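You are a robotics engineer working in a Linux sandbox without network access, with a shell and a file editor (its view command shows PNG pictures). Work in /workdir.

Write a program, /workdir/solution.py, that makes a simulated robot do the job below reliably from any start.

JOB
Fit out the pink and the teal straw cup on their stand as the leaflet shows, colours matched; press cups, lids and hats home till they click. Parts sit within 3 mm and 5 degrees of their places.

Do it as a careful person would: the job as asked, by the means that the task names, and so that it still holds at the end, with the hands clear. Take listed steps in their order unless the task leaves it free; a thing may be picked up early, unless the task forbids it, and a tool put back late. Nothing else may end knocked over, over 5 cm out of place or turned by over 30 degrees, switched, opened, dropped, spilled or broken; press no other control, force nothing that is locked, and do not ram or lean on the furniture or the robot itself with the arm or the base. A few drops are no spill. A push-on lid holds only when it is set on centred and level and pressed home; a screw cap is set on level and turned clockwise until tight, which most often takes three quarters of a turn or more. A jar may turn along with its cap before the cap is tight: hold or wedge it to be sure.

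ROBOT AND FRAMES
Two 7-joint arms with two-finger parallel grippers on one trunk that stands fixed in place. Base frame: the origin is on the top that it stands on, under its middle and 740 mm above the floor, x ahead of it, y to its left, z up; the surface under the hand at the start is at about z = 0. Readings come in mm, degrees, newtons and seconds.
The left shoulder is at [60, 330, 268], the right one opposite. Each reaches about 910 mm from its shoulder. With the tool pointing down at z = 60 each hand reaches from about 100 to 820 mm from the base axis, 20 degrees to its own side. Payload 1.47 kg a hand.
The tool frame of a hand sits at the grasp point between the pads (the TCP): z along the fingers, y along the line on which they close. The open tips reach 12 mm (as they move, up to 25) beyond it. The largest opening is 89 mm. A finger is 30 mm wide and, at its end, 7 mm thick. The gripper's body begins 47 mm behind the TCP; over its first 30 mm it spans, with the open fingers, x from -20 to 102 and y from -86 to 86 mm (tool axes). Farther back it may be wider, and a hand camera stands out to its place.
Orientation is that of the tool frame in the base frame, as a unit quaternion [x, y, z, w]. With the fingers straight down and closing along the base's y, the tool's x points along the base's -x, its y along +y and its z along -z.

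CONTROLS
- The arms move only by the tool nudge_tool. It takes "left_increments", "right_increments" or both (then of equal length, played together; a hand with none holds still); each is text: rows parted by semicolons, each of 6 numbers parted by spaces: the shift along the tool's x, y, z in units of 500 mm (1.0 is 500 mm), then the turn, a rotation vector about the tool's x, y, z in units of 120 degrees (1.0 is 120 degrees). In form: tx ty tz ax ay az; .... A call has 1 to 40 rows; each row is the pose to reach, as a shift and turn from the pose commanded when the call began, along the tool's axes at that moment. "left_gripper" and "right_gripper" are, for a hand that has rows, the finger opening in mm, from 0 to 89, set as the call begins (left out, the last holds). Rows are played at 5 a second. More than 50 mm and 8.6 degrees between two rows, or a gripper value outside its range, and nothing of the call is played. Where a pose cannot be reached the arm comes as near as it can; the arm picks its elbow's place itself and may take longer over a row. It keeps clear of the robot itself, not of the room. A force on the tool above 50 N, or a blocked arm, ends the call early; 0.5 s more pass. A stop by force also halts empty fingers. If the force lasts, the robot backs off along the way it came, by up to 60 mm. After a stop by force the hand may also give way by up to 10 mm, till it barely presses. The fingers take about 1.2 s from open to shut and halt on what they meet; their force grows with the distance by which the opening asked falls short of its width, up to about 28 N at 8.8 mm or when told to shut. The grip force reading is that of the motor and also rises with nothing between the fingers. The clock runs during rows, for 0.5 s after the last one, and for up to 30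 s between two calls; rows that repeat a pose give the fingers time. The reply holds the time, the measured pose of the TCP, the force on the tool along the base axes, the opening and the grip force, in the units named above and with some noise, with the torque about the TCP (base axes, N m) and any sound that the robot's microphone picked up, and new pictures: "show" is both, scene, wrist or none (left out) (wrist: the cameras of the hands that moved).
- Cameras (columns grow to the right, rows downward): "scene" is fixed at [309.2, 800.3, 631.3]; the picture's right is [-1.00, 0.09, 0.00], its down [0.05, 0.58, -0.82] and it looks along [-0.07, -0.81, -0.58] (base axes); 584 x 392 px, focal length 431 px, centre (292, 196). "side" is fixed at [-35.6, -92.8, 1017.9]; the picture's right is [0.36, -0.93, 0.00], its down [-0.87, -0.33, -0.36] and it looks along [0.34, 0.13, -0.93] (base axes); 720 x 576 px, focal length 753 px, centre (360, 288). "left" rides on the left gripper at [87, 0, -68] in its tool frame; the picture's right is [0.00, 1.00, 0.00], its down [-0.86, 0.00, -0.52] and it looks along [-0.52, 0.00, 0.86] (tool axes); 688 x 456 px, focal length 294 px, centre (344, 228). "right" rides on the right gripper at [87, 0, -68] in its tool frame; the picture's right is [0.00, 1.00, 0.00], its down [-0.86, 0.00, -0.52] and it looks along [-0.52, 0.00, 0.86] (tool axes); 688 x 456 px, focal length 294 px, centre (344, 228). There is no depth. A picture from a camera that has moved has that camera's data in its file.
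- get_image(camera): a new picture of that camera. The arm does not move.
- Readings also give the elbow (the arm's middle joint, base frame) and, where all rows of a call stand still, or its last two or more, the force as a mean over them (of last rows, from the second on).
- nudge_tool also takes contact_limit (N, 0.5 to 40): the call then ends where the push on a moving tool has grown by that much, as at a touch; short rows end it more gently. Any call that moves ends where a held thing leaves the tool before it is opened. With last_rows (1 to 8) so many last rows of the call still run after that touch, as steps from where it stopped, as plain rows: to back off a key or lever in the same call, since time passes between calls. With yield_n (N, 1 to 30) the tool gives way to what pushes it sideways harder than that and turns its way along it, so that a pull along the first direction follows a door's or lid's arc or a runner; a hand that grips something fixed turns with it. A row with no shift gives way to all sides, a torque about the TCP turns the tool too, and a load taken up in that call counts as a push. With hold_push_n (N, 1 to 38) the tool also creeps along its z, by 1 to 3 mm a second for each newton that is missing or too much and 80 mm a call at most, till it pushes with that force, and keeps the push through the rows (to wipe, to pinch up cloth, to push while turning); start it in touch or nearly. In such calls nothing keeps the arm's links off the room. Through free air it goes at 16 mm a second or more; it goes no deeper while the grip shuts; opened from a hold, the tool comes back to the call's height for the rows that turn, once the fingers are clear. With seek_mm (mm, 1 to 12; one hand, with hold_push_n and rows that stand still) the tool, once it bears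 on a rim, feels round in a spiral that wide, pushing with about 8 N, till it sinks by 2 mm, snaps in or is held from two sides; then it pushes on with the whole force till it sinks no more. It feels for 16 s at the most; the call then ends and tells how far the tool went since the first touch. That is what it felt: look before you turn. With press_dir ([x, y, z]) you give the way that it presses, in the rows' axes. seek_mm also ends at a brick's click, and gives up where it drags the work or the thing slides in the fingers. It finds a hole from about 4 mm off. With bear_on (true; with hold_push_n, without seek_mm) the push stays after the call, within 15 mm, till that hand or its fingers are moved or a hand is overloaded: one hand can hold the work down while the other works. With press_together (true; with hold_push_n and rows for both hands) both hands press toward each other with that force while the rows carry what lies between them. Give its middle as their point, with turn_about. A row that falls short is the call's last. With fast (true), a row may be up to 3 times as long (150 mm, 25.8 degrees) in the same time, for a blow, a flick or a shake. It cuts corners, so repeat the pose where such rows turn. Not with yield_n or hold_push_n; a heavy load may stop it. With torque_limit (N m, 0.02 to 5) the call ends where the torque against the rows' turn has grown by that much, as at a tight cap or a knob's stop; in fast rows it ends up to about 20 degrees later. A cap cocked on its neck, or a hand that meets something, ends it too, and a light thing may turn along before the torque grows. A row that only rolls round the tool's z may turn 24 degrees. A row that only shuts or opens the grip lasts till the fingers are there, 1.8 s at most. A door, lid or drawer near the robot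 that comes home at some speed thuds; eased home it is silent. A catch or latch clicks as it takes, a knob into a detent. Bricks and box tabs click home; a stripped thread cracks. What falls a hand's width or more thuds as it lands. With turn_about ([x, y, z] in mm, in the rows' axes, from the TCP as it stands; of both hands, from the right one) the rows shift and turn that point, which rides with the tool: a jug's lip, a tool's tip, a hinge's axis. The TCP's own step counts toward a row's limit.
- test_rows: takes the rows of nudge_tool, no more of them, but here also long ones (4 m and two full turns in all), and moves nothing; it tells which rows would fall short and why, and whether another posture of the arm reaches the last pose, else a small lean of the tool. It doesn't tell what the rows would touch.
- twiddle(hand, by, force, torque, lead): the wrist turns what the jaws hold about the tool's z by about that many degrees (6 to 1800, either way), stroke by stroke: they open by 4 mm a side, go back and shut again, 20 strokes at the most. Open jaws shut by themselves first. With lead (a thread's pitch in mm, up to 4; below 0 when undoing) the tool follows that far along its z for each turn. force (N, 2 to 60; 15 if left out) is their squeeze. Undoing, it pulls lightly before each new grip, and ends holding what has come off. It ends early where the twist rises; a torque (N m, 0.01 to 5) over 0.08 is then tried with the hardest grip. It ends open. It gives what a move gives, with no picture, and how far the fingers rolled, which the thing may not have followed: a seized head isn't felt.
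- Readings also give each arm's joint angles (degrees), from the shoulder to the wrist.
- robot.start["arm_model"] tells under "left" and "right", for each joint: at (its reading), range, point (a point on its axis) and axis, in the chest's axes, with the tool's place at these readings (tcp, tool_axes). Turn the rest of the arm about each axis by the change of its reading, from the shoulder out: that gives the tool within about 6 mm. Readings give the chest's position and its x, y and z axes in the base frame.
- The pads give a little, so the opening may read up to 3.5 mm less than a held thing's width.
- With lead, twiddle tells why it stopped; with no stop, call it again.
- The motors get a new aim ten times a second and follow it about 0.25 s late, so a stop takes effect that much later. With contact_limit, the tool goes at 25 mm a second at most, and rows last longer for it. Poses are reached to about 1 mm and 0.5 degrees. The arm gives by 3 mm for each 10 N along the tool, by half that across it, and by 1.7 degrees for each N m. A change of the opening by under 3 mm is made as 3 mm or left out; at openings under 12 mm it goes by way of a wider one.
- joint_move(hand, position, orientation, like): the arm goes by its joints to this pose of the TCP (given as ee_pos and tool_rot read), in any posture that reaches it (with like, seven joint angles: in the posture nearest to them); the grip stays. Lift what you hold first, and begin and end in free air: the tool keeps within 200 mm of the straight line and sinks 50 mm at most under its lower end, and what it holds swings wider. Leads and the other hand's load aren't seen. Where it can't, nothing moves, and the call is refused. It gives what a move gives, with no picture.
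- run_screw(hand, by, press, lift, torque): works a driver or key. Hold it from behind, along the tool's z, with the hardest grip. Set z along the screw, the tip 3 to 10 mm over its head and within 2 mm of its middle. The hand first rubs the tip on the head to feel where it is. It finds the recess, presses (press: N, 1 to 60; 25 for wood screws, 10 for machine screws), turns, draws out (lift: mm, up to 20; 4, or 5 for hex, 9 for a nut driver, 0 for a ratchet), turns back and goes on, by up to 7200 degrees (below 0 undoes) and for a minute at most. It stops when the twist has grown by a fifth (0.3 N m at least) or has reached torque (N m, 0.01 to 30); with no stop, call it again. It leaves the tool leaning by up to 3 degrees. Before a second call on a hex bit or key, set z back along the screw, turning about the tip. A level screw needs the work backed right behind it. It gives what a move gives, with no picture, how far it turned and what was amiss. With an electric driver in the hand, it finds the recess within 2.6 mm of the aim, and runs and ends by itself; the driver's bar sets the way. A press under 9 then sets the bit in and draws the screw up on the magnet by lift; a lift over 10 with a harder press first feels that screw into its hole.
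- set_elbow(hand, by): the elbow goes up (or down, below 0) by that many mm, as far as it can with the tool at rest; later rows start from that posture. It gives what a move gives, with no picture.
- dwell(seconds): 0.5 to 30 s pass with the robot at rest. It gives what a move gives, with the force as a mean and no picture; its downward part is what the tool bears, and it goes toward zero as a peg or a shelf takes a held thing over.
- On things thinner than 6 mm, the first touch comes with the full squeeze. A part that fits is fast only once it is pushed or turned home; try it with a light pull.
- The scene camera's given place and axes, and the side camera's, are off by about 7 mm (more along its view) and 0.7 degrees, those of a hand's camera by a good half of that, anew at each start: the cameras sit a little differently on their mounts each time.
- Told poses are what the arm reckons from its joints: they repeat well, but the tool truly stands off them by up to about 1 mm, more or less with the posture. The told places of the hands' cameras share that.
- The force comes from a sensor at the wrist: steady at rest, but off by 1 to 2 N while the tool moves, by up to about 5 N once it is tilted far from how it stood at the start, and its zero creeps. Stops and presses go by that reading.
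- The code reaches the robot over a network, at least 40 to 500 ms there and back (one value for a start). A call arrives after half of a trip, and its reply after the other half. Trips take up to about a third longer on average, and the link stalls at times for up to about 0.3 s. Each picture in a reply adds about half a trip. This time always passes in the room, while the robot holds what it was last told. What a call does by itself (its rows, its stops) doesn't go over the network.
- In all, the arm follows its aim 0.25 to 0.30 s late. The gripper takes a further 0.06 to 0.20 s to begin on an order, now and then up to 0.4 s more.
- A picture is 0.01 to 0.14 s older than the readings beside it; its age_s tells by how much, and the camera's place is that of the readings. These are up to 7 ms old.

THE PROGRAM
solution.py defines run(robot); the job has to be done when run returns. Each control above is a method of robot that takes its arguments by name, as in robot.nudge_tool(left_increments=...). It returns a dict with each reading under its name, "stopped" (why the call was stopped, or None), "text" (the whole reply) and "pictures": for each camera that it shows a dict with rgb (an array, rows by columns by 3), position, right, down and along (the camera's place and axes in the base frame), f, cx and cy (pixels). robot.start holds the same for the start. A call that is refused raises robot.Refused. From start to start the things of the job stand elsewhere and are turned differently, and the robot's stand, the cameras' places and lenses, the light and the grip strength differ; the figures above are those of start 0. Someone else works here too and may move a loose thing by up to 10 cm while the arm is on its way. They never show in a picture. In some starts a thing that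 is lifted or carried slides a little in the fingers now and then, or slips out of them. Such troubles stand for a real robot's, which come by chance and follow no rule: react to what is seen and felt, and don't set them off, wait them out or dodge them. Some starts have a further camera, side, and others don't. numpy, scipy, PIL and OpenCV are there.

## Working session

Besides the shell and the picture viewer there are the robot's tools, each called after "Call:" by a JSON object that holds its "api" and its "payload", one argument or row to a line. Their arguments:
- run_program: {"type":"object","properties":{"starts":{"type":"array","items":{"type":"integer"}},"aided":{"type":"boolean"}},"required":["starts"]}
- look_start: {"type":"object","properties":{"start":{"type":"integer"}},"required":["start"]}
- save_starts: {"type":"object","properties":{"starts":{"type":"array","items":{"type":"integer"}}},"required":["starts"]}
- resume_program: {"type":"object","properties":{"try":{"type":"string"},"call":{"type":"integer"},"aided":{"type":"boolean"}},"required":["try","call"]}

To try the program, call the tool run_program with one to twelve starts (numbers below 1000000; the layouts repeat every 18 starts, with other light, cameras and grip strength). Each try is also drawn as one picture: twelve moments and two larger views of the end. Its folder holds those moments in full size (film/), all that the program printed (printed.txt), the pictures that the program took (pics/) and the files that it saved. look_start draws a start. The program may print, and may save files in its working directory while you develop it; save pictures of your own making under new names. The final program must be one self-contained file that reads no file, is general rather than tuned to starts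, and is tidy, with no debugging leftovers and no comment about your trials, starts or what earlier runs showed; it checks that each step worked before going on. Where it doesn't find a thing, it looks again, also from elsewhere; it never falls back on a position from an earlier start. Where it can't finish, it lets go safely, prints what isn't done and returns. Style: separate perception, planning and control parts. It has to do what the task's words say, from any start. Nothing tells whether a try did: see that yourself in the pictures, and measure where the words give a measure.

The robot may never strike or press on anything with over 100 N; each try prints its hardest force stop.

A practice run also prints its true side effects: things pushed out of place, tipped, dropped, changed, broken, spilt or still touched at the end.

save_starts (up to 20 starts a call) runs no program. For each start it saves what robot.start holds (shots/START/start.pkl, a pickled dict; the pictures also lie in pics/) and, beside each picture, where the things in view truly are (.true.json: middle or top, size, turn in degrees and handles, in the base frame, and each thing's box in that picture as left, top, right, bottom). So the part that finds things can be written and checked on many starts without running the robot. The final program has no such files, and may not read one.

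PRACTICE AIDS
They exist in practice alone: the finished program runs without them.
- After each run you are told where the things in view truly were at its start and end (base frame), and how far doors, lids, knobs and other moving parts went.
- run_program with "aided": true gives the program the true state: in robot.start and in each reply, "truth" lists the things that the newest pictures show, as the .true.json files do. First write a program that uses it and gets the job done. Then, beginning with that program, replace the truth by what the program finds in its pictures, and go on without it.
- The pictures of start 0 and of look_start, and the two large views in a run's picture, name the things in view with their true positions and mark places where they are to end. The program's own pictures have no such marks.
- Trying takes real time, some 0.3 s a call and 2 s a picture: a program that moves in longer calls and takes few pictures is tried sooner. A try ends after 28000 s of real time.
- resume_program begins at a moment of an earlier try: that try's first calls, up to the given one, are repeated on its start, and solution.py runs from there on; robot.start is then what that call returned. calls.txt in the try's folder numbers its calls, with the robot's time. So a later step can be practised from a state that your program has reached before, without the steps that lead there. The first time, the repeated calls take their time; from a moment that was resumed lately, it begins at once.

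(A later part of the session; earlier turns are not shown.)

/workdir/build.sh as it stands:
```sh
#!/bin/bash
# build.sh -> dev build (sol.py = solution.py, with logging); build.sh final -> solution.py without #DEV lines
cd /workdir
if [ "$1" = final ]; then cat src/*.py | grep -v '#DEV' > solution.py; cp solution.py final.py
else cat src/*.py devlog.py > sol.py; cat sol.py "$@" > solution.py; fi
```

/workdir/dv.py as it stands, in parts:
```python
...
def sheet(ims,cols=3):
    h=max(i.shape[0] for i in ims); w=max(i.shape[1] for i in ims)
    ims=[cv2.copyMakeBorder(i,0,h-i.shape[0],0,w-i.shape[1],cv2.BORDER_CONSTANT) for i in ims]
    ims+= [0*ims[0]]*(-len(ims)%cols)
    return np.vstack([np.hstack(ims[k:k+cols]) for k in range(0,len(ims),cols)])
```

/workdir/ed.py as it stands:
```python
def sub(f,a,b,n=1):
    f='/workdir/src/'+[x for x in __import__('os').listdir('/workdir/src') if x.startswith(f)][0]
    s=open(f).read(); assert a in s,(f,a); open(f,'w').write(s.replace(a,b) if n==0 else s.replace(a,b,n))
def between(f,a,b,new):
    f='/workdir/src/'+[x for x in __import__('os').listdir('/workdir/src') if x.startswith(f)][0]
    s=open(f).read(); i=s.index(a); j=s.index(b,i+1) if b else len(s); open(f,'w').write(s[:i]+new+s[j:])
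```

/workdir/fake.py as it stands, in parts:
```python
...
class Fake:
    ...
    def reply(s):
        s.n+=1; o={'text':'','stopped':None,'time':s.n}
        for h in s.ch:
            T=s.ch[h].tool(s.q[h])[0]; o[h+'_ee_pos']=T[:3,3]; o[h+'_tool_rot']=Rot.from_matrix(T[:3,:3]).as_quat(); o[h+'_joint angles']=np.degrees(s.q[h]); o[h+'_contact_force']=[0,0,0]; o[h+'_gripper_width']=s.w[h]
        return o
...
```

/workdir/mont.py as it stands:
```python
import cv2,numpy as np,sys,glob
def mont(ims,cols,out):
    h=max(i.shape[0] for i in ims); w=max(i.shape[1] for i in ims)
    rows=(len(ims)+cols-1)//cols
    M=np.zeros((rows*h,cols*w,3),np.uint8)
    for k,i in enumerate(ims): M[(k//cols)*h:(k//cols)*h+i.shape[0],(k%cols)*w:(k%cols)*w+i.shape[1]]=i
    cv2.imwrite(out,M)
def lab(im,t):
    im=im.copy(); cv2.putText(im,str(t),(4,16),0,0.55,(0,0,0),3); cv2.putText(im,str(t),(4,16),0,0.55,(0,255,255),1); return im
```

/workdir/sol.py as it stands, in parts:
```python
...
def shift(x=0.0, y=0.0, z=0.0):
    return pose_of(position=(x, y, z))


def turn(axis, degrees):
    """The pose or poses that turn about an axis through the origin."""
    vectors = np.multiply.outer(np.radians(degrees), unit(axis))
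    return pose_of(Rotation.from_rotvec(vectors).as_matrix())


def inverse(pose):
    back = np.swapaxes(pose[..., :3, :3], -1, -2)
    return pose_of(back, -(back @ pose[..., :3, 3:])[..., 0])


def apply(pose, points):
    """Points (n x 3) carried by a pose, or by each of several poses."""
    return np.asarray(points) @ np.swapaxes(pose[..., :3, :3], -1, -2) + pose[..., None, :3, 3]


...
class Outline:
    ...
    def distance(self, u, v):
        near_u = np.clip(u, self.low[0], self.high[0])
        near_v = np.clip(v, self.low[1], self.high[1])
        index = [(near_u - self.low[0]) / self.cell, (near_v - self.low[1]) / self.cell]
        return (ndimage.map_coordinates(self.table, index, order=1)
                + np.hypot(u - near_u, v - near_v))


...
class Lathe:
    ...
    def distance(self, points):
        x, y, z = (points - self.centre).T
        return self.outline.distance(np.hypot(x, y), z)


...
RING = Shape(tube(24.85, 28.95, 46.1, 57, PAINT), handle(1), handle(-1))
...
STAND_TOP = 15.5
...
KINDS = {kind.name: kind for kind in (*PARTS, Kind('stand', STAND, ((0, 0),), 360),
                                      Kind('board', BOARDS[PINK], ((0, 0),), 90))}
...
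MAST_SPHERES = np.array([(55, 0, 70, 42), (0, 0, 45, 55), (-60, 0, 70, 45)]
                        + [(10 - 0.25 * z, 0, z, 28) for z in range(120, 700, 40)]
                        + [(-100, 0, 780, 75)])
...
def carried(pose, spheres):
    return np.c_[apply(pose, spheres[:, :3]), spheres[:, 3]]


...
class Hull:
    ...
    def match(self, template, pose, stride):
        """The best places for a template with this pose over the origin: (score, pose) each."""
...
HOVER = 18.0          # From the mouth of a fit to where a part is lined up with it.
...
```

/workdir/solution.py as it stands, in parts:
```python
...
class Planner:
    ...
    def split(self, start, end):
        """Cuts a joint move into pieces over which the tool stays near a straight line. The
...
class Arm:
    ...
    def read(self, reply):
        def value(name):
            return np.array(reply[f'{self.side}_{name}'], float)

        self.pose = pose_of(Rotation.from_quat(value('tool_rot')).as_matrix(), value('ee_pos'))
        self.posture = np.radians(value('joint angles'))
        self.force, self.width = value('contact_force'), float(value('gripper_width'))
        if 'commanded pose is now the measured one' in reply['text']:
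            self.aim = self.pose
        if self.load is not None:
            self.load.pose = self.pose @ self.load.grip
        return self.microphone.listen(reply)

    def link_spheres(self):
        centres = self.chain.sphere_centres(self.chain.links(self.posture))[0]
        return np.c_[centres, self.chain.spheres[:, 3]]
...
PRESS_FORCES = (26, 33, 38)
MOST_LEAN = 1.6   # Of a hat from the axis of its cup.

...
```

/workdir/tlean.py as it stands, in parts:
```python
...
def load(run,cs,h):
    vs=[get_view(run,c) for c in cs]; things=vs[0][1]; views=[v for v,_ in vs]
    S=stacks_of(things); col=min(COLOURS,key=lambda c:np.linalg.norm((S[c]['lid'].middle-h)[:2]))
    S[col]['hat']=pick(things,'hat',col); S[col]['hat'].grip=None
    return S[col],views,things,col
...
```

```bash
cd /workdir && python - <<'EOF'
import glob,re,numpy as np
for d in sorted(glob.glob('runs/037_start*')+glob.glob('runs/040_start*')):
    out=[]
    for l in open(d+'/dev.txt'):
        if '=== GRASP <hat' in l: out.append('|')
        m=re.match(r'#\d+ lean (\S+) (\S+) true (\[.*?\]) t(\d+).*true (\[.*?\])',l)
        if m:
            t=np.subtract(eval(m[3]),eval(m[5]))[:2]; out.append(f'{np.hypot(float(m[1]),float(m[2])):.1f}({np.hypot(*t):.1f},t{m[4]})')
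    print(d[-3:],*out)
EOF
grep -n -A32 "^def find_lean" src/47_tracking.py; grep -n -A16 "^def square_up" src/*.py
```

```text
380 | 0.7(0.0,t0) | 0.2(0.0,t0)
383 | 0.2(0.0,t0) | 1.2(1.0,t0)
385 | 2.1(2.2,t2) 0.7(1.0,t0) | 0.2(0.0,t0)
386 | 0.8(1.0,t0) | 3.8(4.5,t3) 0.3(0.0,t0)
388 | 0.7(0.0,t0) | 3.1(3.2,t3) 0.4(1.0,t0)
389 | 0.5(0.0,t0) | 3.9(3.6,t3) 0.5(0.0,t1)
391 | 2.9(4.1,t3) 0.2(1.0,t1) | 0.4(0.0,t0)
393 | 0.5(1.0,t0) | 0.2(0.0,t1)
394 | 0.6(1.0,t0) | 0.1(0.0,t1)
395 | 0.4(1.4,t0) | 0.6(1.0,t0)
396 | 2.5(2.2,t2) 2.3(2.2,t2) 0.1(1.0,t1) | 2.4(2.2,t2) 0.3(0.0,t0)
397 | 0.0(0.0,t0) | 0.4(1.0,t1)
399 | 1.4(1.4,t1) | 1.9(2.0,t2) 0.6(1.4,t0)
400 | 0.9(1.4,t1) | 0.5(1.0,t0)
401 | 2.9(3.6,t2) 0.5(1.0,t0) | 1.4(2.0,t2)
402 | 0.1(0.0,t1) | 0.4(1.0,t0)
405 | 2.7(2.2,t2) 0.5(1.0,t0) | 1.6(3.2,t2) 0.6(1.0,t1)
406 | 1.7(2.0,t1) 2.1(3.0,t2) 0.7(0.0,t0) | 1.2(1.4,t1)
407 | 0.3(0.0,t0) | 0.5(0.0,t0)
411 | 1.7(2.0,t1) 0.5(1.0,t0) | 2.3(2.8,t2) 0.3(0.0,t0)
181:def find_lean(stack, views, things):
182-    """How far a hat stands off the axis of its lid, and whether the views show that for all
183-    directions. Each is only trusted for how far the hat stands to its left or right."""
184-    others = [each for each in things if each not in (stack['lid'], stack['hat'])]
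185-    matrix, vector = 0.01 * np.eye(2), np.zeros(2)
186-    for view in views:
187-        lid, hat = replace(stack['lid']), replace(stack['hat'])
188-        fits = [fit_widely(belief(lid, 3, 1, 0.1, 0.1), shifts_round(2.2), [view], [hat, *others])]
189-        hat.pose = lid.pose @ shift(z=KINDS['hat'].seat - KINDS['lid'].seat)
190-        fits.append(fit_widely(belief(hat, 2.5, 1, 1.5, 0.1),
191-                               [*shifts_round(2), *shifts_round(5, 8)], [view], [lid, *others]))
192-        note('aside', fits)  #DEV
193-        if all(each.support > FIRM_SUPPORT and each.count > ENOUGH_EDGES for each in fits):
194-            aside = unit(np.cross(Z, lid.middle - view.camera[:3, 3]))[:2]
195-            matrix += np.outer(aside, aside)
196-            vector += aside * (aside @ (hat.middle - lid.middle)[:2])
197-    return np.linalg.solve(matrix, vector), np.linalg.eigvalsh(matrix)[0] > 0.25
198-
199-
200-def sits_right(part, place):
201-    mouth = shift(*STRAW_PIVOT * (part.name == 'straw'))
202-    error = twist_between(place @ mouth, part.pose @ mouth)
203-    return (np.linalg.norm(error[:2]) < 4.5 and error[2] < 4
204-            and np.degrees(np.abs(error[3:]).max()) < 4)
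205-
206-
207-def square_up(stack):
208-    """Puts the fitted parts at the heights, and on the axes, that their fits allow."""
209-    stand = stack['stand']
210-    stand.pose = shift(*stand.pose[:2, 3]) @ turn(Z, heading(stand.pose))
211-    for name, part in stack.items():
212-        kind = KINDS[name]
213-        if name in ('cup', 'lid'):
src/47_tracking.py:207:def square_up(stack):
src/47_tracking.py-208-    """Puts the fitted parts at the heights, and on the axes, that their fits allow."""
src/47_tracking.py-209-    stand = stack['stand']
src/47_tracking.py-210-    stand.pose = shift(*stand.pose[:2, 3]) @ turn(Z, heading(stand.pose))
src/47_tracking.py-211-    for name, part in stack.items():
src/47_tracking.py-212-        kind = KINDS[name]
src/47_tracking.py-213-        if name in ('cup', 'lid'):
src/47_tracking.py-214-            part.pose = moved(part.pose, stack[kind.mate].pose[:3, 3] - part.pose[:3, 3])
src/47_tracking.py-215-        if name == 'straw':
src/47_tracking.py-216-            part.pose = moved(part.pose, stack['lid'].middle - apply(part.pose, [STRAW_PIVOT])[0])
src/47_tracking.py-217-        elif name != 'hat':
src/47_tracking.py-218-            part.pose = aligned(part.pose, Z)
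src/47_tracking.py-219-        if kind.mate:
src/47_tracking.py-220-            part.pose = moved(part.pose, Z * (STAND_TOP + kind.seat - part.pose[2, 3]))
```

```bash
cd /workdir && python - <<'EOF'
from ed import *
sub('80','MOST_LEAN = 1.6 ','MOST_LEAN = 1.2 ')
EOF
./build.sh && python t383.py | tail -3 && ./build.sh final && cat > chk.py <<'EOF'
import ast,re,collections
s=open('solution.py').read(); t=ast.parse(s)
print('lines',s.count('\n'),'long',[i+1 for i,l in enumerate(s.split('\n')) if len(l)>100])
words=collections.Counter(re.findall(r'[A-Za-z_]\w*',s))
defs=[n.name for n in ast.walk(t) if isinstance(n,(ast.FunctionDef,ast.ClassDef))]+[x.id for n in t.body if isinstance(n,ast.Assign) for y in n.targets for x in ast.walk(y) if isinstance(x,ast.Name)]+[a.asname or a.name for n in t.body if isinstance(n,(ast.Import,ast.ImportFrom)) for a in n.names]
print('unused',[d for d in defs if words[d]<2])
import builtins
bound=set(defs)|set(dir(builtins))|{n.id for n in ast.walk(t) if isinstance(n,ast.Name) and isinstance(n.ctx,ast.Store)}|{a.arg for n in ast.walk(t) if isinstance(n,ast.arguments) for a in n.args+n.kwonlyargs+[x for x in (n.vararg,n.kwarg) if x]}|{n.name for n in ast.walk(t) if isinstance(n,ast.ExceptHandler)}
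print('unbound',{n.id for n in ast.walk(t) if isinstance(n,ast.Name) and n.id not in bound})
for f in ast.walk(t):
    if isinstance(f,ast.FunctionDef):
        st={n.id for n in ast.walk(f) if isinstance(n,ast.Name) and isinstance(n.ctx,ast.Store)}|{a.arg for a in f.args.args}; ld={n.id for n in ast.walk(f) if isinstance(n,ast.Name) and isinstance(n.ctx,ast.Load)}
        u=st-ld-{'_','self'}
        if u: print('unused local',f.name,u)
EOF
python chk.py; grep -n -i -E "trial|truth|debug|note\(|open\(|pickle|earlier|layout|practice" solution.py; grep -n "print(" solution.py
```

```text
    [  21.9  -10.    31.4  137.8 -109.5   64.6   63.8] [-433. -429. -425. -421. -416. -412. -407.] [497. -36. 364.]
    [  24.2    0.4   35.1  139.  -132.4   64.1  112.4] [-407. -402. -397. -392. -391. -389. -388.] [459.  70. 300.]
    [  26.6   10.9   38.7  140.2 -155.3   63.6  161.1] [-388. -386. -384. -382. -382. -382. -382.] [372. 161. 225.]
lines 3017 long []
unused []
unbound set()
1413:    others, trial = [each for each in things if each is not thing], replace(thing)
1414:    found = fit_widely(resting_belief(trial), reversals(trial), views, others)
1416:        trial = replace(thing)
1417:        found = fit_widely(resting_belief(trial), shifts_round(5), views, others)
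1421:        thing.pose = trial.pose
1462:        trial = replace(part)
1465:        expected = held_belief(trial, tool, pinch)
1466:        found = fit_widely(expected, motions + reversals(trial), views, others, favour,
1468:        if spins(trial):
1469:            found = fit_widely(replace(expected, pose=trial.pose), spins(trial), views, others)
1471:            best = found, trial.pose
1870:def pad_layouts(kind, pinch, pitch):
1937:        layouts, layout_costs = pad_layouts(self.kind, self.pinch, pitch)
1940:        for frame in frames[(self.part.pose @ frames @ layouts[0])[:, 2, 2] < 0.1]:
1941:            holds = frame @ layouts
1947:            costs += layout_costs + place_costs + abs(pitch) / 45
2955:        print(f'The {COLOUR_NAMES[colour]} hat stays {np.hypot(x, y):.1f} mm off its axis.')
2982:                print(f'Setback at the {COLOUR_NAMES[colour]} {kind.name}: {trouble}.')
3001:                print(f'While clearing away: {trouble}.')
3012:            print(f'Stopped: {trouble}. Not done: {left}.')
```

```bash
cd /workdir && python - <<'EOF'
from ed import *
sub('60','''        if self.load is not None:
            self.load.pose = self.pose @ self.load.grip
''','''        if self.load is not None:
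            self.load.pose = self.pose @ self.load.grip
        for line in reply['text'].splitlines():
            if line.startswith(f'the {self.side} ') and 'leant on' in line:
                print(f'Warning: {line}.')
''')
EOF
./build.sh && ./build.sh final && python chk.py && cp -r src src_v12 && cp solution.py final_v12.py
```

```text
lines 3020 long []
unused []
unbound set()
```

Call:
{"api": "run_program", "payload": {
  "starts": [414,416,419,421,422,426,427,428,430,431]
}}

```text
start 414: the program ran to its end; ended at 1318 s after 681 calls; force stops 0; side effects: none; picture: runs/041_start414/film.png
truly, at the start (base frame, mm): white cup stand middle [231.0, 64.0, 13.0], turned 9.0 degrees; pink cup boot middle [151.0, -158.0, 21.0], turned -108.0 degrees; pink handle ring middle [367.0, -218.0, 35.0], turned 74.0 degrees; pink straw middle [365.0, -302.0, 91.0], turned -85.0 degrees; snowflake charm middle [178.0, -229.0, 21.0], turned -85.0 degrees; teal cup boot middle [277.0, 193.0, 19.0], turned -17.0 degrees; teal handle ring middle [363.0, 280.0, 40.0], turned -90.0 degrees; teal straw middle [368.0, 420.0, 91.0], turned -90.0 degrees; snowflake charm middle [188.0, 330.0, 21.0], turned -90.0 degrees; pink glitter cup middle [280.0, -295.0, 66.0], turned -85.0 degrees; pink cup lid middle [260.0, -191.0, 17.0], turned -85.0 degrees; pink straw hat middle [200.0, -284.0, 16.0], turned 16.0 degrees; teal glitter cup middle [283.0, 405.0, 66.0], turned -90.0 degrees; teal cup lid middle [273.0, 300.0, 17.0], turned -90.0 degrees; teal straw hat middle [225.0, 377.0, 15.0], turned 155.0 degrees; leaflet middle [528.0, 26.0, 133.0], turned -90.0 degrees
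truly, at the end (base frame, mm): white cup stand middle [231.0, 64.0, 13.0], turned 9.0 degrees; pink cup boot middle [164.0, 54.0, 29.0], turned -161.0 degrees; pink handle ring middle [165.0, 54.0, 100.0], turned -171.0 degrees; pink straw middle [165.0, 53.0, 113.0], turned -3.0 degrees; snowflake charm middle [164.0, 54.0, 149.0], turned -51.0 degrees; teal cup boot middle [297.0, 75.0, 29.0], turned -43.0 degrees; teal handle ring middle [297.0, 74.0, 100.0], turned -171.0 degrees; teal straw middle [297.0, 75.0, 113.0], turned -161.0 degrees; snowflake charm middle [298.0, 75.0, 149.0], turned -171.0 degrees; pink glitter cup middle [164.0, 54.0, 78.0], turned 60.0 degrees; pink cup lid middle [164.0, 54.0, 136.0], turned 43.0 degrees; pink straw hat middle [164.0, 54.0, 199.0], turned 0.0 degrees; teal glitter cup middle [297.0, 75.0, 78.0], turned -171.0 degrees; teal cup lid middle [297.0, 75.0, 136.0], turned -172.0 degrees; teal straw hat middle [297.0, 75.0, 199.0], turned 18.0 degrees; teal parts board middle [278.0, 330.0, 32.0], turned -90.0 degrees
Setback at the teal cup: the cup has moved.

start 416: the program ran to its end; ended at 1307 s after 660 calls; force stops 0; side effects: none; picture: runs/041_start416/film.png
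truly, at the start (base frame, mm): white cup stand middle [345.0, -40.0, 13.0], turned -93.0 degrees; pink cup boot middle [224.0, -189.0, 20.0], turned 157.0 degrees; pink handle ring middle [413.0, -270.0, 40.0], turned -90.0 degrees; pink straw middle [418.0, -410.0, 91.0], turned -90.0 degrees; snowflake charm middle [238.0, -320.0, 21.0], turned -90.0 degrees; teal cup boot middle [207.0, 170.0, 21.0], turned -96.0 degrees; teal handle ring middle [379.0, 177.0, 40.0], turned -96.0 degrees; teal straw middle [398.0, 316.0, 91.0], turned -96.0 degrees; snowflake charm middle [210.0, 245.0, 21.0], turned -96.0 degrees; pink glitter cup middle [297.0, -391.0, 35.0], turned 136.0 degrees; pink cup lid middle [323.0, -290.0, 17.0], turned -90.0 degrees; pink straw hat middle [175.0, -371.0, 7.0], turned -65.0 degrees; teal glitter cup middle [239.0, 326.0, 35.0], turned 108.0 degrees; teal cup lid middle [291.0, 206.0, 17.0], turned -96.0 degrees; teal straw hat middle [257.0, 152.0, 15.0], turned 174.0 degrees; pink parts board middle [328.0, -320.0, 32.0], turned -90.0 degrees
truly, at the end (base frame, mm): white cup stand middle [345.0, -40.0, 13.0], turned -93.0 degrees; pink cup boot middle [348.0, 29.0, 29.0], turned 135.0 degrees; pink handle ring middle [348.0, 28.0, 100.0], turned 88.0 degrees; pink straw middle [348.0, 28.0, 113.0], turned -2.0 degrees; snowflake charm middle [348.0, 29.0, 149.0], turned -92.0 degrees; teal cup boot middle [343.0, -108.0, 29.0], turned -57.0 degrees; teal handle ring middle [343.0, -109.0, 100.0], turned 88.0 degrees; teal straw middle [342.0, -109.0, 113.0], turned 170.0 degrees; snowflake charm middle [342.0, -108.0, 149.0], turned -31.0 degrees; pink glitter cup middle [348.0, 29.0, 78.0], turned 16.0 degrees; pink cup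 lid middle [348.0, 29.0, 136.0], turned -122.0 degrees; pink straw hat middle [348.0, 28.0, 199.0], turned 105.0 degrees; teal glitter cup middle [343.0, -108.0, 78.0], turned -132.0 degrees; teal cup lid middle [343.0, -108.0, 136.0], turned -3.0 degrees; teal straw hat middle [342.0, -108.0, 199.0], turned 111.0 degrees; pink parts board middle [328.0, -320.0, 32.0], turned -90.0 degrees
Setback at the pink cup: the cup is not where it was.

start 419: the program ran to its end; ended at 1499 s after 745 calls; force stops 1, the hardest at 53 N; side effects: none; picture: runs/041_start419/film.png
truly, at the start (base frame, mm): white cup stand middle [378.0, 102.0, 13.0], turned -92.0 degrees; pink cup boot middle [228.0, -106.0, 21.0], turned 24.0 degrees; pink handle ring middle [410.0, -162.0, 40.0], turned -96.0 degrees; pink straw middle [401.0, -302.0, 91.0], turned -96.0 degrees; snowflake charm middle [231.0, -195.0, 21.0], turned -96.0 degrees; teal cup boot middle [217.0, 453.0, 21.0], turned 32.0 degrees; teal handle ring middle [415.0, 332.0, 40.0], turned -89.0 degrees; teal straw middle [418.0, 472.0, 91.0], turned -89.0 degrees; snowflake charm middle [239.0, 380.0, 21.0], turned -89.0 degrees; pink glitter cup middle [308.0, -251.0, 35.0], turned -179.0 degrees; pink cup lid middle [336.0, -162.0, 17.0], turned 176.0 degrees; pink straw hat middle [207.0, -237.0, 16.0], turned -11.0 degrees; teal glitter cup middle [305.0, 397.0, 35.0], turned 179.0 degrees; teal cup lid middle [244.0, 269.0, 17.0], turned -83.0 degrees; teal straw hat middle [412.0, 430.0, 15.0], turned 4.0 degrees; teal parts board middle [329.0, 381.0, 32.0], turned -89.0 degrees
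truly, at the end (base frame, mm): white cup stand middle [378.0, 102.0, 13.0], turned -92.0 degrees; pink cup boot middle [381.0, 171.0, 29.0], turned -53.0 degrees; pink handle ring middle [381.0, 171.0, 100.0], turned 88.0 degrees; pink straw middle [380.0, 171.0, 113.0], turned -23.0 degrees; snowflake charm middle [381.0, 170.0, 149.0], turned -152.0 degrees; teal cup boot middle [376.0, 34.0, 29.0], turned -15.0 degrees; teal handle ring middle [376.0, 34.0, 100.0], turned -92.0 degrees; teal straw middle [376.0, 34.0, 113.0], turned -153.0 degrees; snowflake charm middle [377.0, 34.0, 149.0], turned -91.0 degrees; pink glitter cup middle [381.0, 171.0, 78.0], turned 160.0 degrees; pink cup lid middle [381.0, 171.0, 136.0], turned -141.0 degrees; pink straw hat middle [381.0, 171.0, 199.0], turned -39.0 degrees; teal glitter cup middle [376.0, 34.0, 78.0], turned 52.0 degrees; teal cup lid middle [376.0, 34.0, 136.0], turned -100.0 degrees; teal straw hat middle [376.0, 34.0, 199.0], turned 63.0 degrees; teal parts board middle [329.0, 381.0, 32.0], turned -89.0 degrees
Setback at the pink cup: the cup has moved.
Setback at the teal hat: the left arm was stopped: stopped in row 5 (left hand): the force on the tool passed its limit at 53 N (the readings are from after the stop); the commanded pose is now the measured one.
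Setback at the teal hat: the fingers met something 3 mm short of the hat.
Setback at the teal hat: the hat has moved.

start 421: the program ran to its end; ended at 1067 s after 479 calls; force stops 0; side effects: none; picture: runs/041_start421/film.png
truly, at the start (base frame, mm): white cup stand middle [231.0, 37.0, 13.0], turned -161.0 degrees; pink cup boot middle [183.0, -136.0, 21.0], turned 11.0 degrees; pink handle ring middle [376.0, -170.0, 40.0], turned -89.0 degrees; pink straw middle [383.0, -310.0, 91.0], turned -89.0 degrees; snowflake charm middle [202.0, -222.0, 21.0], turned -89.0 degrees; teal cup boot middle [193.0, 255.0, 21.0], turned -90.0 degrees; teal handle ring middle [363.0, 280.0, 40.0], turned -90.0 degrees; teal straw middle [368.0, 420.0, 91.0], turned -90.0 degrees; snowflake charm middle [188.0, 330.0, 21.0], turned -90.0 degrees; pink glitter cup middle [297.0, -296.0, 66.0], turned -89.0 degrees; pink cup lid middle [286.0, -191.0, 17.0], turned -89.0 degrees; pink straw hat middle [242.0, -274.0, 16.0], turned 91.0 degrees; teal glitter cup middle [279.0, 378.0, 35.0], turned -54.0 degrees; teal cup lid middle [273.0, 300.0, 17.0], turned -90.0 degrees; teal straw hat middle [144.0, 406.0, 7.0], turned 138.0 degrees; leaflet middle [553.0, -3.0, 133.0], turned -88.0 degrees
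truly, at the end (base frame, mm): white cup stand middle [231.0, 37.0, 13.0], turned -161.0 degrees; pink cup boot middle [295.0, 59.0, 29.0], turned -26.0 degrees; pink handle ring middle [295.0, 59.0, 100.0], turned 19.0 degrees; pink straw middle [383.0, -310.0, 91.0], turned -89.0 degrees; snowflake charm middle [202.0, -222.0, 21.0], turned -89.0 degrees; teal cup boot middle [167.0, 14.0, 29.0], turned -71.0 degrees; teal handle ring middle [363.0, 281.0, 40.0], turned -90.0 degrees; teal straw middle [368.0, 420.0, 91.0], turned -90.0 degrees; snowflake charm middle [188.0, 330.0, 21.0], turned -90.0 degrees; pink glitter cup middle [295.0, 59.0, 78.0], turned 13.0 degrees; pink cup lid middle [286.0, -191.0, 17.0], turned -89.0 degrees; pink straw hat middle [239.0, -275.0, 15.0], turned 139.0 degrees; teal glitter cup middle [167.0, 14.0, 78.0], turned -4.0 degrees; teal cup lid middle [271.0, 296.0, 17.0], turned -88.0 degrees; teal straw hat middle [144.0, 406.0, 7.0], turned 138.0 degrees; pink parts board middle [292.0, -221.0, 32.0], turned -89.0 degrees
Setback at the pink cup: the cup and its place are not as expected.
Setback at the pink cup: the cup and its place are not as expected.
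Setback at the teal cup: the cup is not seen where it was.
Setback at the teal cup: the cup does not sit right.
Setback at the teal ring: the left arm finds no clear route.
Setback at the teal ring: the left arm finds no clear route.
Setback at the teal ring: the left arm finds no clear route.
Setback at the teal ring: the left arm finds no clear route.
Setback at the teal ring: the left arm finds no clear route.
Setback at the teal ring: the left arm finds no clear route.
Setback at the teal ring: the left arm finds no clear route.
Setback at the teal ring: the left arm finds no clear route.
Stopped: the left arm finds no clear route. Not done: teal ring, pink lid, teal lid, pink straw, teal straw, pink charm, teal charm, pink hat, teal hat.

start 422: the program ran to its end; ended at 1583 s after 688 calls; force stops 0; side effects: none; picture: runs/041_start422/film.png
truly, at the start (base frame, mm): white cup stand middle [286.0, -16.0, 13.0], turned 176.0 degrees; pink cup boot middle [209.0, -252.0, 21.0], turned -89.0 degrees; pink handle ring middle [380.0, -274.0, 40.0], turned -89.0 degrees; pink straw middle [387.0, -414.0, 91.0], turned -89.0 degrees; snowflake charm middle [205.0, -327.0, 21.0], turned -89.0 degrees; teal cup boot middle [196.0, 132.0, 20.0], turned 29.0 degrees; teal handle ring middle [413.0, 180.0, 40.0], turned -90.0 degrees; teal straw middle [418.0, 320.0, 91.0], turned -90.0 degrees; snowflake charm middle [238.0, 230.0, 21.0], turned -90.0 degrees; pink glitter cup middle [293.0, -363.0, 35.0], turned -42.0 degrees; pink cup lid middle [288.0, -244.0, 17.0], turned -14.0 degrees; pink straw hat middle [223.0, -379.0, 16.0], turned 141.0 degrees; teal glitter cup middle [360.0, 305.0, 35.0], turned 168.0 degrees; teal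 cup lid middle [323.0, 200.0, 17.0], turned -90.0 degrees; teal straw hat middle [215.0, 312.0, 15.0], turned 60.0 degrees; leaflet middle [605.0, 28.0, 133.0], turned -87.0 degrees
truly, at the end (base frame, mm): white cup stand middle [286.0, -16.0, 13.0], turned 176.0 degrees; pink cup boot middle [354.0, -20.0, 29.0], turned -79.0 degrees; pink handle ring middle [354.0, -20.0, 100.0], turned -4.0 degrees; pink straw middle [353.0, -21.0, 113.0], turned -2.0 degrees; snowflake charm middle [354.0, -20.0, 149.0], turned -63.0 degrees; teal cup boot middle [219.0, -13.0, 29.0], turned 22.0 degrees; teal handle ring middle [218.0, -13.0, 100.0], turned 176.0 degrees; teal straw middle [218.0, -13.0, 113.0], turned -153.0 degrees; snowflake charm middle [219.0, -13.0, 149.0], turned -125.0 degrees; pink glitter cup middle [354.0, -20.0, 78.0], turned 170.0 degrees; pink cup lid middle [354.0, -20.0, 136.0], turned -32.0 degrees; pink straw hat middle [355.0, -20.0, 199.0], turned -94.0 degrees; teal glitter cup middle [219.0, -13.0, 78.0], turned -23.0 degrees; teal cup lid middle [219.0, -13.0, 136.0], turned -109.0 degrees; teal straw hat middle [219.0, -13.0, 199.0], turned 5.0 degrees; pink parts board middle [295.0, -326.0, 32.0], turned -89.0 degrees
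Setback at the pink cup: the cup is not where it was.

start 426: the program ran to its end; ended at 1503 s after 702 calls; force stops 0; side effects: none; picture: runs/041_start426/film.png
truly, at the start (base frame, mm): white cup stand middle [338.0, 5.0, 13.0], turned -90.0 degrees; pink cup boot middle [239.0, -218.0, 21.0], turned -86.0 degrees; pink handle ring middle [347.0, -180.0, 35.0], turned -176.0 degrees; pink straw middle [426.0, -370.0, 91.0], turned -86.0 degrees; snowflake charm middle [240.0, -293.0, 21.0], turned -86.0 degrees; teal cup boot middle [243.0, 205.0, 21.0], turned -90.0 degrees; teal handle ring middle [413.0, 230.0, 40.0], turned -90.0 degrees; teal straw middle [418.0, 370.0, 91.0], turned -90.0 degrees; snowflake charm middle [238.0, 280.0, 21.0], turned -90.0 degrees; pink glitter cup middle [314.0, -341.0, 35.0], turned 142.0 degrees; pink cup lid middle [322.0, -257.0, 17.0], turned -86.0 degrees; pink straw hat middle [395.0, -343.0, 16.0], turned -43.0 degrees; teal glitter cup middle [360.0, 339.0, 35.0], turned -115.0 degrees; teal cup lid middle [331.0, 215.0, 17.0], turned 12.0 degrees; teal straw hat middle [228.0, 331.0, 16.0], turned 161.0 degrees; leaflet middle [594.0, -58.0, 133.0], turned -92.0 degrees
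truly, at the end (base frame, mm): white cup stand middle [338.0, 5.0, 13.0], turned -90.0 degrees; pink cup boot middle [338.0, 74.0, 29.0], turned -101.0 degrees; pink handle ring middle [338.0, 74.0, 100.0], turned -91.0 degrees; pink straw middle [338.0, 75.0, 113.0], turned -40.0 degrees; snowflake charm middle [338.0, 74.0, 149.0], turned -90.0 degrees; teal cup boot middle [338.0, -63.0, 29.0], turned -104.0 degrees; teal handle ring middle [338.0, -63.0, 100.0], turned -90.0 degrees; teal straw middle [338.0, -63.0, 113.0], turned -153.0 degrees; snowflake charm middle [338.0, -63.0, 149.0], turned -29.0 degrees; pink glitter cup middle [338.0, 74.0, 78.0], turned -45.0 degrees; pink cup lid middle [338.0, 74.0, 136.0], turned -72.0 degrees; pink straw hat middle [338.0, 73.0, 199.0], turned -37.0 degrees; teal glitter cup middle [338.0, -63.0, 78.0], turned 56.0 degrees; teal cup lid middle [338.0, -63.0, 136.0], turned -17.0 degrees; teal straw hat middle [338.0, -63.0, 199.0], turned 164.0 degrees; pink parts board middle [329.0, -286.0, 32.0], turned -86.0 degrees
Setback at the pink cup: the cup is not where it was.
Setback at the pink cup: the cup has moved.

start 427: the program ran to its end; ended at 1348 s after 674 calls; force stops 0; side effects: none; picture: runs/041_start427/film.png
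truly, at the start (base frame, mm): white cup stand middle [300.0, -4.0, 13.0], turned 176.0 degrees; pink cup boot middle [224.0, -174.0, 21.0], turned -122.0 degrees; pink handle ring middle [418.0, -227.0, 40.0], turned -98.0 degrees; pink straw middle [404.0, -367.0, 91.0], turned -98.0 degrees; snowflake charm middle [238.0, -253.0, 21.0], turned -98.0 degrees; teal cup boot middle [259.0, 198.0, 21.0], turned -86.0 degrees; teal handle ring middle [427.0, 234.0, 40.0], turned -86.0 degrees; teal straw middle [423.0, 374.0, 91.0], turned -86.0 degrees; snowflake charm middle [250.0, 273.0, 21.0], turned -86.0 degrees; pink glitter cup middle [301.0, -327.0, 35.0], turned -36.0 degrees; pink cup lid middle [327.0, -235.0, 17.0], turned -98.0 degrees; pink straw hat middle [228.0, -327.0, 22.0], turned -98.0 degrees; teal glitter cup middle [340.0, 353.0, 66.0], turned -86.0 degrees; teal cup lid middle [336.0, 248.0, 17.0], turned -86.0 degrees; teal straw hat middle [205.0, 353.0, 14.0], turned 79.0 degrees; pink parts board middle [327.0, -265.0, 32.0], turned -98.0 degrees
truly, at the end (base frame, mm): white cup stand middle [300.0, -4.0, 13.0], turned 176.0 degrees; pink cup boot middle [367.0, -10.0, 29.0], turned -141.0 degrees; pink handle ring middle [367.0, -10.0, 100.0], turned -4.0 degrees; pink straw middle [366.0, -10.0, 113.0], turned -37.0 degrees; snowflake charm middle [367.0, -9.0, 149.0], turned -124.0 degrees; teal cup boot middle [233.0, 0.0, 29.0], turned -117.0 degrees; teal handle ring middle [233.0, 0.0, 100.0], turned 176.0 degrees; teal straw middle [232.0, 1.0, 113.0], turned -150.0 degrees; snowflake charm middle [233.0, 0.0, 149.0], turned -125.0 degrees; pink glitter cup middle [367.0, -10.0, 78.0], turned -117.0 degrees; pink cup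 lid middle [367.0, -10.0, 136.0], turned -27.0 degrees; pink straw hat middle [367.0, -9.0, 199.0], turned -68.0 degrees; teal glitter cup middle [233.0, 0.0, 78.0], turned -151.0 degrees; teal cup lid middle [233.0, 0.0, 136.0], turned -136.0 degrees; teal straw hat middle [233.0, 0.0, 199.0], turned 94.0 degrees; pink parts board middle [327.0, -265.0, 32.0], turned -98.0 degrees
Setback at the pink cup: the cup is not where it was.
Setback at the pink cup: the cup has moved.
Setback at the pink straw: the straw has moved.

start 428: the program ran to its end; ended at 730 s after 324 calls; force stops 0; side effects: none; picture: runs/041_start428/film.png
truly, at the start (base frame, mm): white cup stand middle [227.0, -34.0, 13.0], turned -21.0 degrees; pink cup boot middle [179.0, -184.0, 19.0], turned -147.0 degrees; pink handle ring middle [352.0, -262.0, 40.0], turned -88.0 degrees; pink straw middle [362.0, -402.0, 91.0], turned -88.0 degrees; snowflake charm middle [179.0, -319.0, 21.0], turned -88.0 degrees; teal cup boot middle [201.0, 130.0, 21.0], turned 43.0 degrees; teal handle ring middle [378.0, 174.0, 40.0], turned -89.0 degrees; teal straw middle [381.0, 314.0, 91.0], turned -89.0 degrees; snowflake charm middle [202.0, 222.0, 21.0], turned -89.0 degrees; pink glitter cup middle [277.0, -390.0, 66.0], turned -88.0 degrees; pink cup lid middle [271.0, -256.0, 17.0], turned 7.0 degrees; pink straw hat middle [333.0, -395.0, 15.0], turned -67.0 degrees; teal glitter cup middle [296.0, 298.0, 66.0], turned -89.0 degrees; teal cup lid middle [297.0, 192.0, 17.0], turned 1.0 degrees; teal straw hat middle [201.0, 297.0, 22.0], turned -89.0 degrees; teal parts board middle [292.0, 223.0, 32.0], turned -89.0 degrees
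truly, at the end (base frame, mm): white cup stand middle [227.0, -34.0, 13.0], turned -21.0 degrees; pink cup boot middle [163.0, -10.0, 29.0], turned -156.0 degrees; pink handle ring middle [353.0, -262.0, 40.0], turned -88.0 degrees; pink straw middle [362.0, -402.0, 91.0], turned -88.0 degrees; snowflake charm middle [179.0, -319.0, 21.0], turned -88.0 degrees; teal cup boot middle [291.0, -59.0, 29.0], turned 68.0 degrees; teal handle ring middle [378.0, 174.0, 40.0], turned -89.0 degrees; teal straw middle [381.0, 314.0, 91.0], turned -89.0 degrees; snowflake charm middle [202.0, 222.0, 21.0], turned -89.0 degrees; pink glitter cup middle [163.0, -10.0, 78.0], turned 87.0 degrees; pink cup lid middle [272.0, -256.0, 17.0], turned 7.0 degrees; pink straw hat middle [333.0, -395.0, 15.0], turned -67.0 degrees; teal glitter cup middle [291.0, -59.0, 78.0], turned -150.0 degrees; teal cup lid middle [297.0, 192.0, 17.0], turned 1.0 degrees; teal straw hat middle [201.0, 297.0, 22.0], turned -89.0 degrees; pink parts board middle [269.0, -315.0, 32.0], turned -88.0 degrees
Setback at the pink ring: the right arm finds no clear route.
Setback at the pink ring: the right arm finds no clear route.
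Setback at the pink ring: the right arm finds no clear route.
Setback at the pink ring: the right arm finds no clear route.
Setback at the pink ring: the right arm finds no clear route.
Setback at the pink ring: the right arm finds no clear route.
Setback at the pink ring: the right arm finds no clear route.
Setback at the pink ring: the right arm finds no clear route.
Stopped: the right arm finds no clear route. Not done: pink ring, teal ring, pink lid, teal lid, pink straw, teal straw, pink charm, teal charm, pink hat, teal hat.

start 430: the program ran to its end; ended at 1475 s after 773 calls; force stops 0; side effects: none; picture: runs/041_start430/film.png
truly, at the start (base frame, mm): white cup stand middle [302.0, 54.0, 13.0], turned -65.0 degrees; pink cup boot middle [238.0, -153.0, 21.0], turned -100.0 degrees; pink handle ring middle [402.0, -206.0, 40.0], turned -100.0 degrees; pink straw middle [383.0, -345.0, 91.0], turned -100.0 degrees; snowflake charm middle [221.0, -226.0, 21.0], turned -100.0 degrees; teal cup boot middle [243.0, 255.0, 21.0], turned -90.0 degrees; teal handle ring middle [413.0, 280.0, 40.0], turned -90.0 degrees; teal straw middle [418.0, 420.0, 91.0], turned -90.0 degrees; snowflake charm middle [238.0, 330.0, 21.0], turned -90.0 degrees; pink glitter cup middle [313.0, -292.0, 35.0], turned -7.0 degrees; pink cup lid middle [310.0, -210.0, 17.0], turned -100.0 degrees; pink straw hat middle [208.0, -300.0, 22.0], turned -100.0 degrees; teal glitter cup middle [333.0, 405.0, 66.0], turned -90.0 degrees; teal cup lid middle [323.0, 300.0, 17.0], turned -90.0 degrees; teal straw hat middle [179.0, 396.0, 7.0], turned 153.0 degrees; pink parts board middle [309.0, -241.0, 32.0], turned -100.0 degrees
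truly, at the end (base frame, mm): white cup stand middle [302.0, 54.0, 13.0], turned -65.0 degrees; pink cup boot middle [273.0, 116.0, 29.0], turned -120.0 degrees; pink handle ring middle [273.0, 115.0, 100.0], turned -65.0 degrees; pink straw middle [274.0, 116.0, 113.0], turned -21.0 degrees; snowflake charm middle [273.0, 116.0, 149.0], turned -125.0 degrees; teal cup boot middle [331.0, -8.0, 29.0], turned -128.0 degrees; teal handle ring middle [331.0, -7.0, 100.0], turned 112.0 degrees; teal straw middle [331.0, -9.0, 113.0], turned -155.0 degrees; snowflake charm middle [331.0, -8.0, 149.0], turned 114.0 degrees; pink glitter cup middle [273.0, 116.0, 78.0], turned -106.0 degrees; pink cup lid middle [273.0, 116.0, 136.0], turned -106.0 degrees; pink straw hat middle [273.0, 116.0, 199.0], turned -131.0 degrees; teal glitter cup middle [331.0, -8.0, 78.0], turned -157.0 degrees; teal cup lid middle [331.0, -8.0, 136.0], turned 148.0 degrees; teal straw hat middle [331.0, -9.0, 199.0], turned -102.0 degrees; pink parts board middle [309.0, -241.0, 32.0], turned -100.0 degrees
Setback at the pink cup: the cup is not where it was.
Setback at the teal lid: the lid is not seen where it was.
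Setback at the teal lid: the lid is held askew.
Setback at the pink straw: the straw does not sit right.
Setback at the teal straw: the straw is not where it was.

start 431: the program ran to its end; ended at 1269 s after 628 calls; force stops 0; side effects: none; picture: runs/041_start431/film.png
truly, at the start (base frame, mm): white cup stand middle [399.0, 58.0, 13.0], turned -96.0 degrees; pink cup boot middle [235.0, -122.0, 21.0], turned 66.0 degrees; pink handle ring middle [429.0, -167.0, 40.0], turned -88.0 degrees; pink straw middle [439.0, -307.0, 91.0], turned -88.0 degrees; snowflake charm middle [256.0, -223.0, 21.0], turned -88.0 degrees; teal cup boot middle [214.0, 251.0, 21.0], turned -89.0 degrees; teal handle ring middle [383.0, 280.0, 40.0], turned -89.0 degrees; teal straw middle [384.0, 420.0, 91.0], turned -89.0 degrees; snowflake charm middle [207.0, 326.0, 21.0], turned -89.0 degrees; pink glitter cup middle [353.0, -295.0, 66.0], turned -88.0 degrees; pink cup lid middle [340.0, -152.0, 17.0], turned 2.0 degrees; pink straw hat middle [289.0, -272.0, 16.0], turned 146.0 degrees; teal glitter cup middle [313.0, 400.0, 35.0], turned 179.0 degrees; teal cup lid middle [293.0, 298.0, 17.0], turned -89.0 degrees; teal straw hat middle [255.0, 355.0, 15.0], turned -152.0 degrees; pink parts board middle [346.0, -220.0, 32.0], turned -88.0 degrees
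truly, at the end (base frame, mm): white cup stand middle [399.0, 58.0, 13.0], turned -96.0 degrees; pink cup boot middle [406.0, 126.0, 29.0], turned 163.0 degrees; pink handle ring middle [406.0, 127.0, 100.0], turned 85.0 degrees; pink straw middle [407.0, 126.0, 113.0], turned -19.0 degrees; snowflake charm middle [406.0, 126.0, 149.0], turned -153.0 degrees; teal cup boot middle [392.0, -10.0, 29.0], turned -110.0 degrees; teal handle ring middle [392.0, -10.0, 100.0], turned -97.0 degrees; teal straw middle [392.0, -11.0, 113.0], turned -170.0 degrees; snowflake charm middle [392.0, -10.0, 149.0], turned -97.0 degrees; pink glitter cup middle [406.0, 126.0, 78.0], turned -16.0 degrees; pink cup lid middle [406.0, 126.0, 136.0], turned 42.0 degrees; pink straw hat middle [407.0, 126.0, 199.0], turned -87.0 degrees; teal glitter cup middle [392.0, -10.0, 78.0], turned 72.0 degrees; teal cup lid middle [392.0, -10.0, 136.0], turned 70.0 degrees; teal straw hat middle [392.0, -10.0, 199.0], turned 75.0 degrees; pink parts board middle [346.0, -220.0, 32.0], turned -88.0 degrees
Setback at the teal straw: the straw has moved.
```

```bash
cd /workdir; cat > t428.py <<'EOF'
from dv import *
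ring=shift(163,-10,0)@turn(Z,-21)@shift(z=STAND_TOP+KINDS['ring'].seat)
for h in (0,KINDS['ring'].entry+HOVER):
    s=carried(ring@shift(z=h),RING.spheres)
    print(h,'spheres',(np.linalg.norm(s[:,None,:3]-MAST_SPHERES[:,:3],axis=-1)-s[:,3:]-MAST_SPHERES[:,3]).min()-10,'exact',(RING.distance(apply(inverse(ring@shift(z=h)),MAST_SPHERES[:,:3]))-MAST_SPHERES[:,3]).min())
EOF
python t428.py; ls runs/041_start419; ls runs/041_start419/pics | sort -n | tail -32 | tr '\n' ' '; tail -130 runs/041_start419/calls.txt | awk '{printf "%s:%s:%s ", $1,$2,substr($4,1,3)}'
```

```text
0 spheres -1.560037353071806 exact 22.515811821186247
36.0 spheres 15.80672022361955 exact 34.03825258577314
calls.txt
film
film.png
pics
printed.txt
solution.py
719_left.json 719_left.png 723_left.json 723_left.png 731_left.json 731_left.png 735_left.json 735_left.png 740_left.json 740_left.png 744_left.json 744_left.png 757_left.json 757_left.png 761_left.json 761_left.png 763_right.json 763_right.png 773_left.json 773_left.png 775_right.json 775_right.png 777_left.json 777_left.png 779_right.json 779_right.png 785_left.json 785_left.png 794_left.json 794_left.png 796_right.json 796_right.png 616:1275.7:dwe 617:1276.0:get 618:1276.3:tes 619:1277.9:nud 620:1279.1:dwe 621:1279.5:get 622:1280.7:nud 623:1283.3:nud 624:1284.5:dwe 625:1286.3:nud 626:1287.5:dwe 627:1290.8:nud 628:1292.2:nud 629:1293.9:joi 630:1295.5:joi 631:1297.2:joi 632:1298.9:joi 633:1300.1:dwe 634:1300.3:get 635:1302.8:nud 636:1306.5:joi 637:1307.8:dwe 638:1308.0:get 639:1309.3:dwe 640:1309.6:get 641:1318.6:nud 642:1319.8:dwe 643:1321.8:nud 644:1323.6:nud 645:1324.8:dwe 646:1325.8:nud 647:1327.4:nud 648:1329.1:nud 649:1330.3:dwe 650:1330.6:get 651:1331.9:dwe 652:1332.2:get 653:1336.3:dwe 654:1336.6:get 655:1337.9:dwe 656:1338.1:get 657:1343.5:joi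 658:1347.0:joi 659:1352.0:nud 660:1356.2:joi 661:1357.5:dwe 662:1357.7:get 663:1358.2:tes 664:1360.5:nud 665:1368.1:nud 666:1369.8:joi 667:1371.0:dwe 668:1371.2:get 669:1371.8:tes 670:1373.4:nud 671:1374.6:dwe 672:1374.8:get 673:1376.0:nud 674:1378.9:nud 675:1380.6:nud 676:1386.8:nud 677:1389.5:joi 678:1392.3:joi 679:1393.5:dwe 680:1393.7:get 681:1394.1:tes 682:1395.7:nud 683:1396.9:dwe 684:1397.1:get 685:1401.6:nud 686:1402.8:joi 687:1404.1:dwe 688:1404.3:get 689:1404.7:tes 690:1406.2:nud 691:1407.5:dwe 692:1407.7:get 693:1408.9:nud 694:1411.5:nud 695:1412.7:dwe 696:1414.6:nud 697:1415.9:dwe 698:1419.0:nud 699:1420.4:nud 700:1422.3:joi 701:1424.1:joi 702:1425.9:joi 703:1427.6:joi 704:1428.9:dwe 705:1429.1:get 706:1434.3:nud 707:1436.8:joi 708:1438.0:dwe 709:1438.3:get 710:1439.6:dwe 711:1439.8:get 712:1444.5:nud 713:1445.8:dwe 714:1447.8:nud 715:1449.4:nud 716:1450.7:dwe 717:1451.6:nud 718:1453.2:nud 719:1454.9:nud 720:1456.2:dwe 721:1456.4:get 722:1457.7:dwe 723:1458.0:get 724:1462.0:dwe 725:1462.2:get 726:1463.6:dwe 727:1463.8:get 728:1467.0:joi 729:1468.4:nud 730:1470.5:joi 731:1472.5:joi 732:1473.7:dwe 733:1473.9:get 734:1476.1:nud 735:1479.3:nud 736:1481.1:nud 737:1482.6:nud 738:1484.4:nud 739:1487.2:joi 740:1488.5:dwe 741:1488.7:get 742:1490.1:dwe 743:1490.3:get 744:1495.9:joi 745:1498.4:joi 
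```

```bash
cd /workdir && ls runs/041_start419/pics | sort -n | grep png | tail -20 | head -6; python - <<'EOF'
from dv import *
import json
fs=sorted(glob.glob('runs/041_start419/pics/*.png'),key=lambda x:int(x.split('/')[-1].split('_')[0]))
i=[k for k,f in enumerate(fs) if '719_left' in f][0]
sel=fs[i-1:i+5]
ims=[]
for f in sel:
    j=json.load(open(f[:-3]+'json')); print(f.split('/')[-1],{k:j[k] for k in j if k in('position','along','right')})
    ims.append(cv2.imread(f))
cv2.imwrite('v/a.png',sheet(ims,3))
EOF
```

```text
703_left.png
705_left.png
707_right.png
713_left.png
719_left.png
723_left.png
713_left.png {'position': [442.7, 478.7, 283.9], 'right': [-0.8496, 0.5273, -0.0007], 'along': [-0.2633, -0.4254, -0.8658]}
719_left.png {'position': [399.1, 406.6, 281.6], 'right': [-0.8506, 0.5259, 0.0021], 'along': [-0.0141, -0.0188, -0.9998]}
723_left.png {'position': [399.4, 406.6, 176.5], 'right': [-0.8502, 0.5264, 0.0021], 'along': [-0.0141, -0.0188, -0.9998]}
731_left.png {'position': [479.3, 534.9, 185.3], 'right': [0.8486, -0.5291, 0.0018], 'along': [-0.4773, -0.7668, -0.4292]}
735_left.png {'position': [478.9, 534.9, 79.9], 'right': [0.8484, -0.5292, 0.0012], 'along': [-0.4776, -0.7666, -0.4291]}
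740_left.png {'position': [482.2, 540.5, 167.6], 'right': [0.8495, -0.5276, -0.0021], 'along': [-0.5086, -0.8179, -0.2688]}
```

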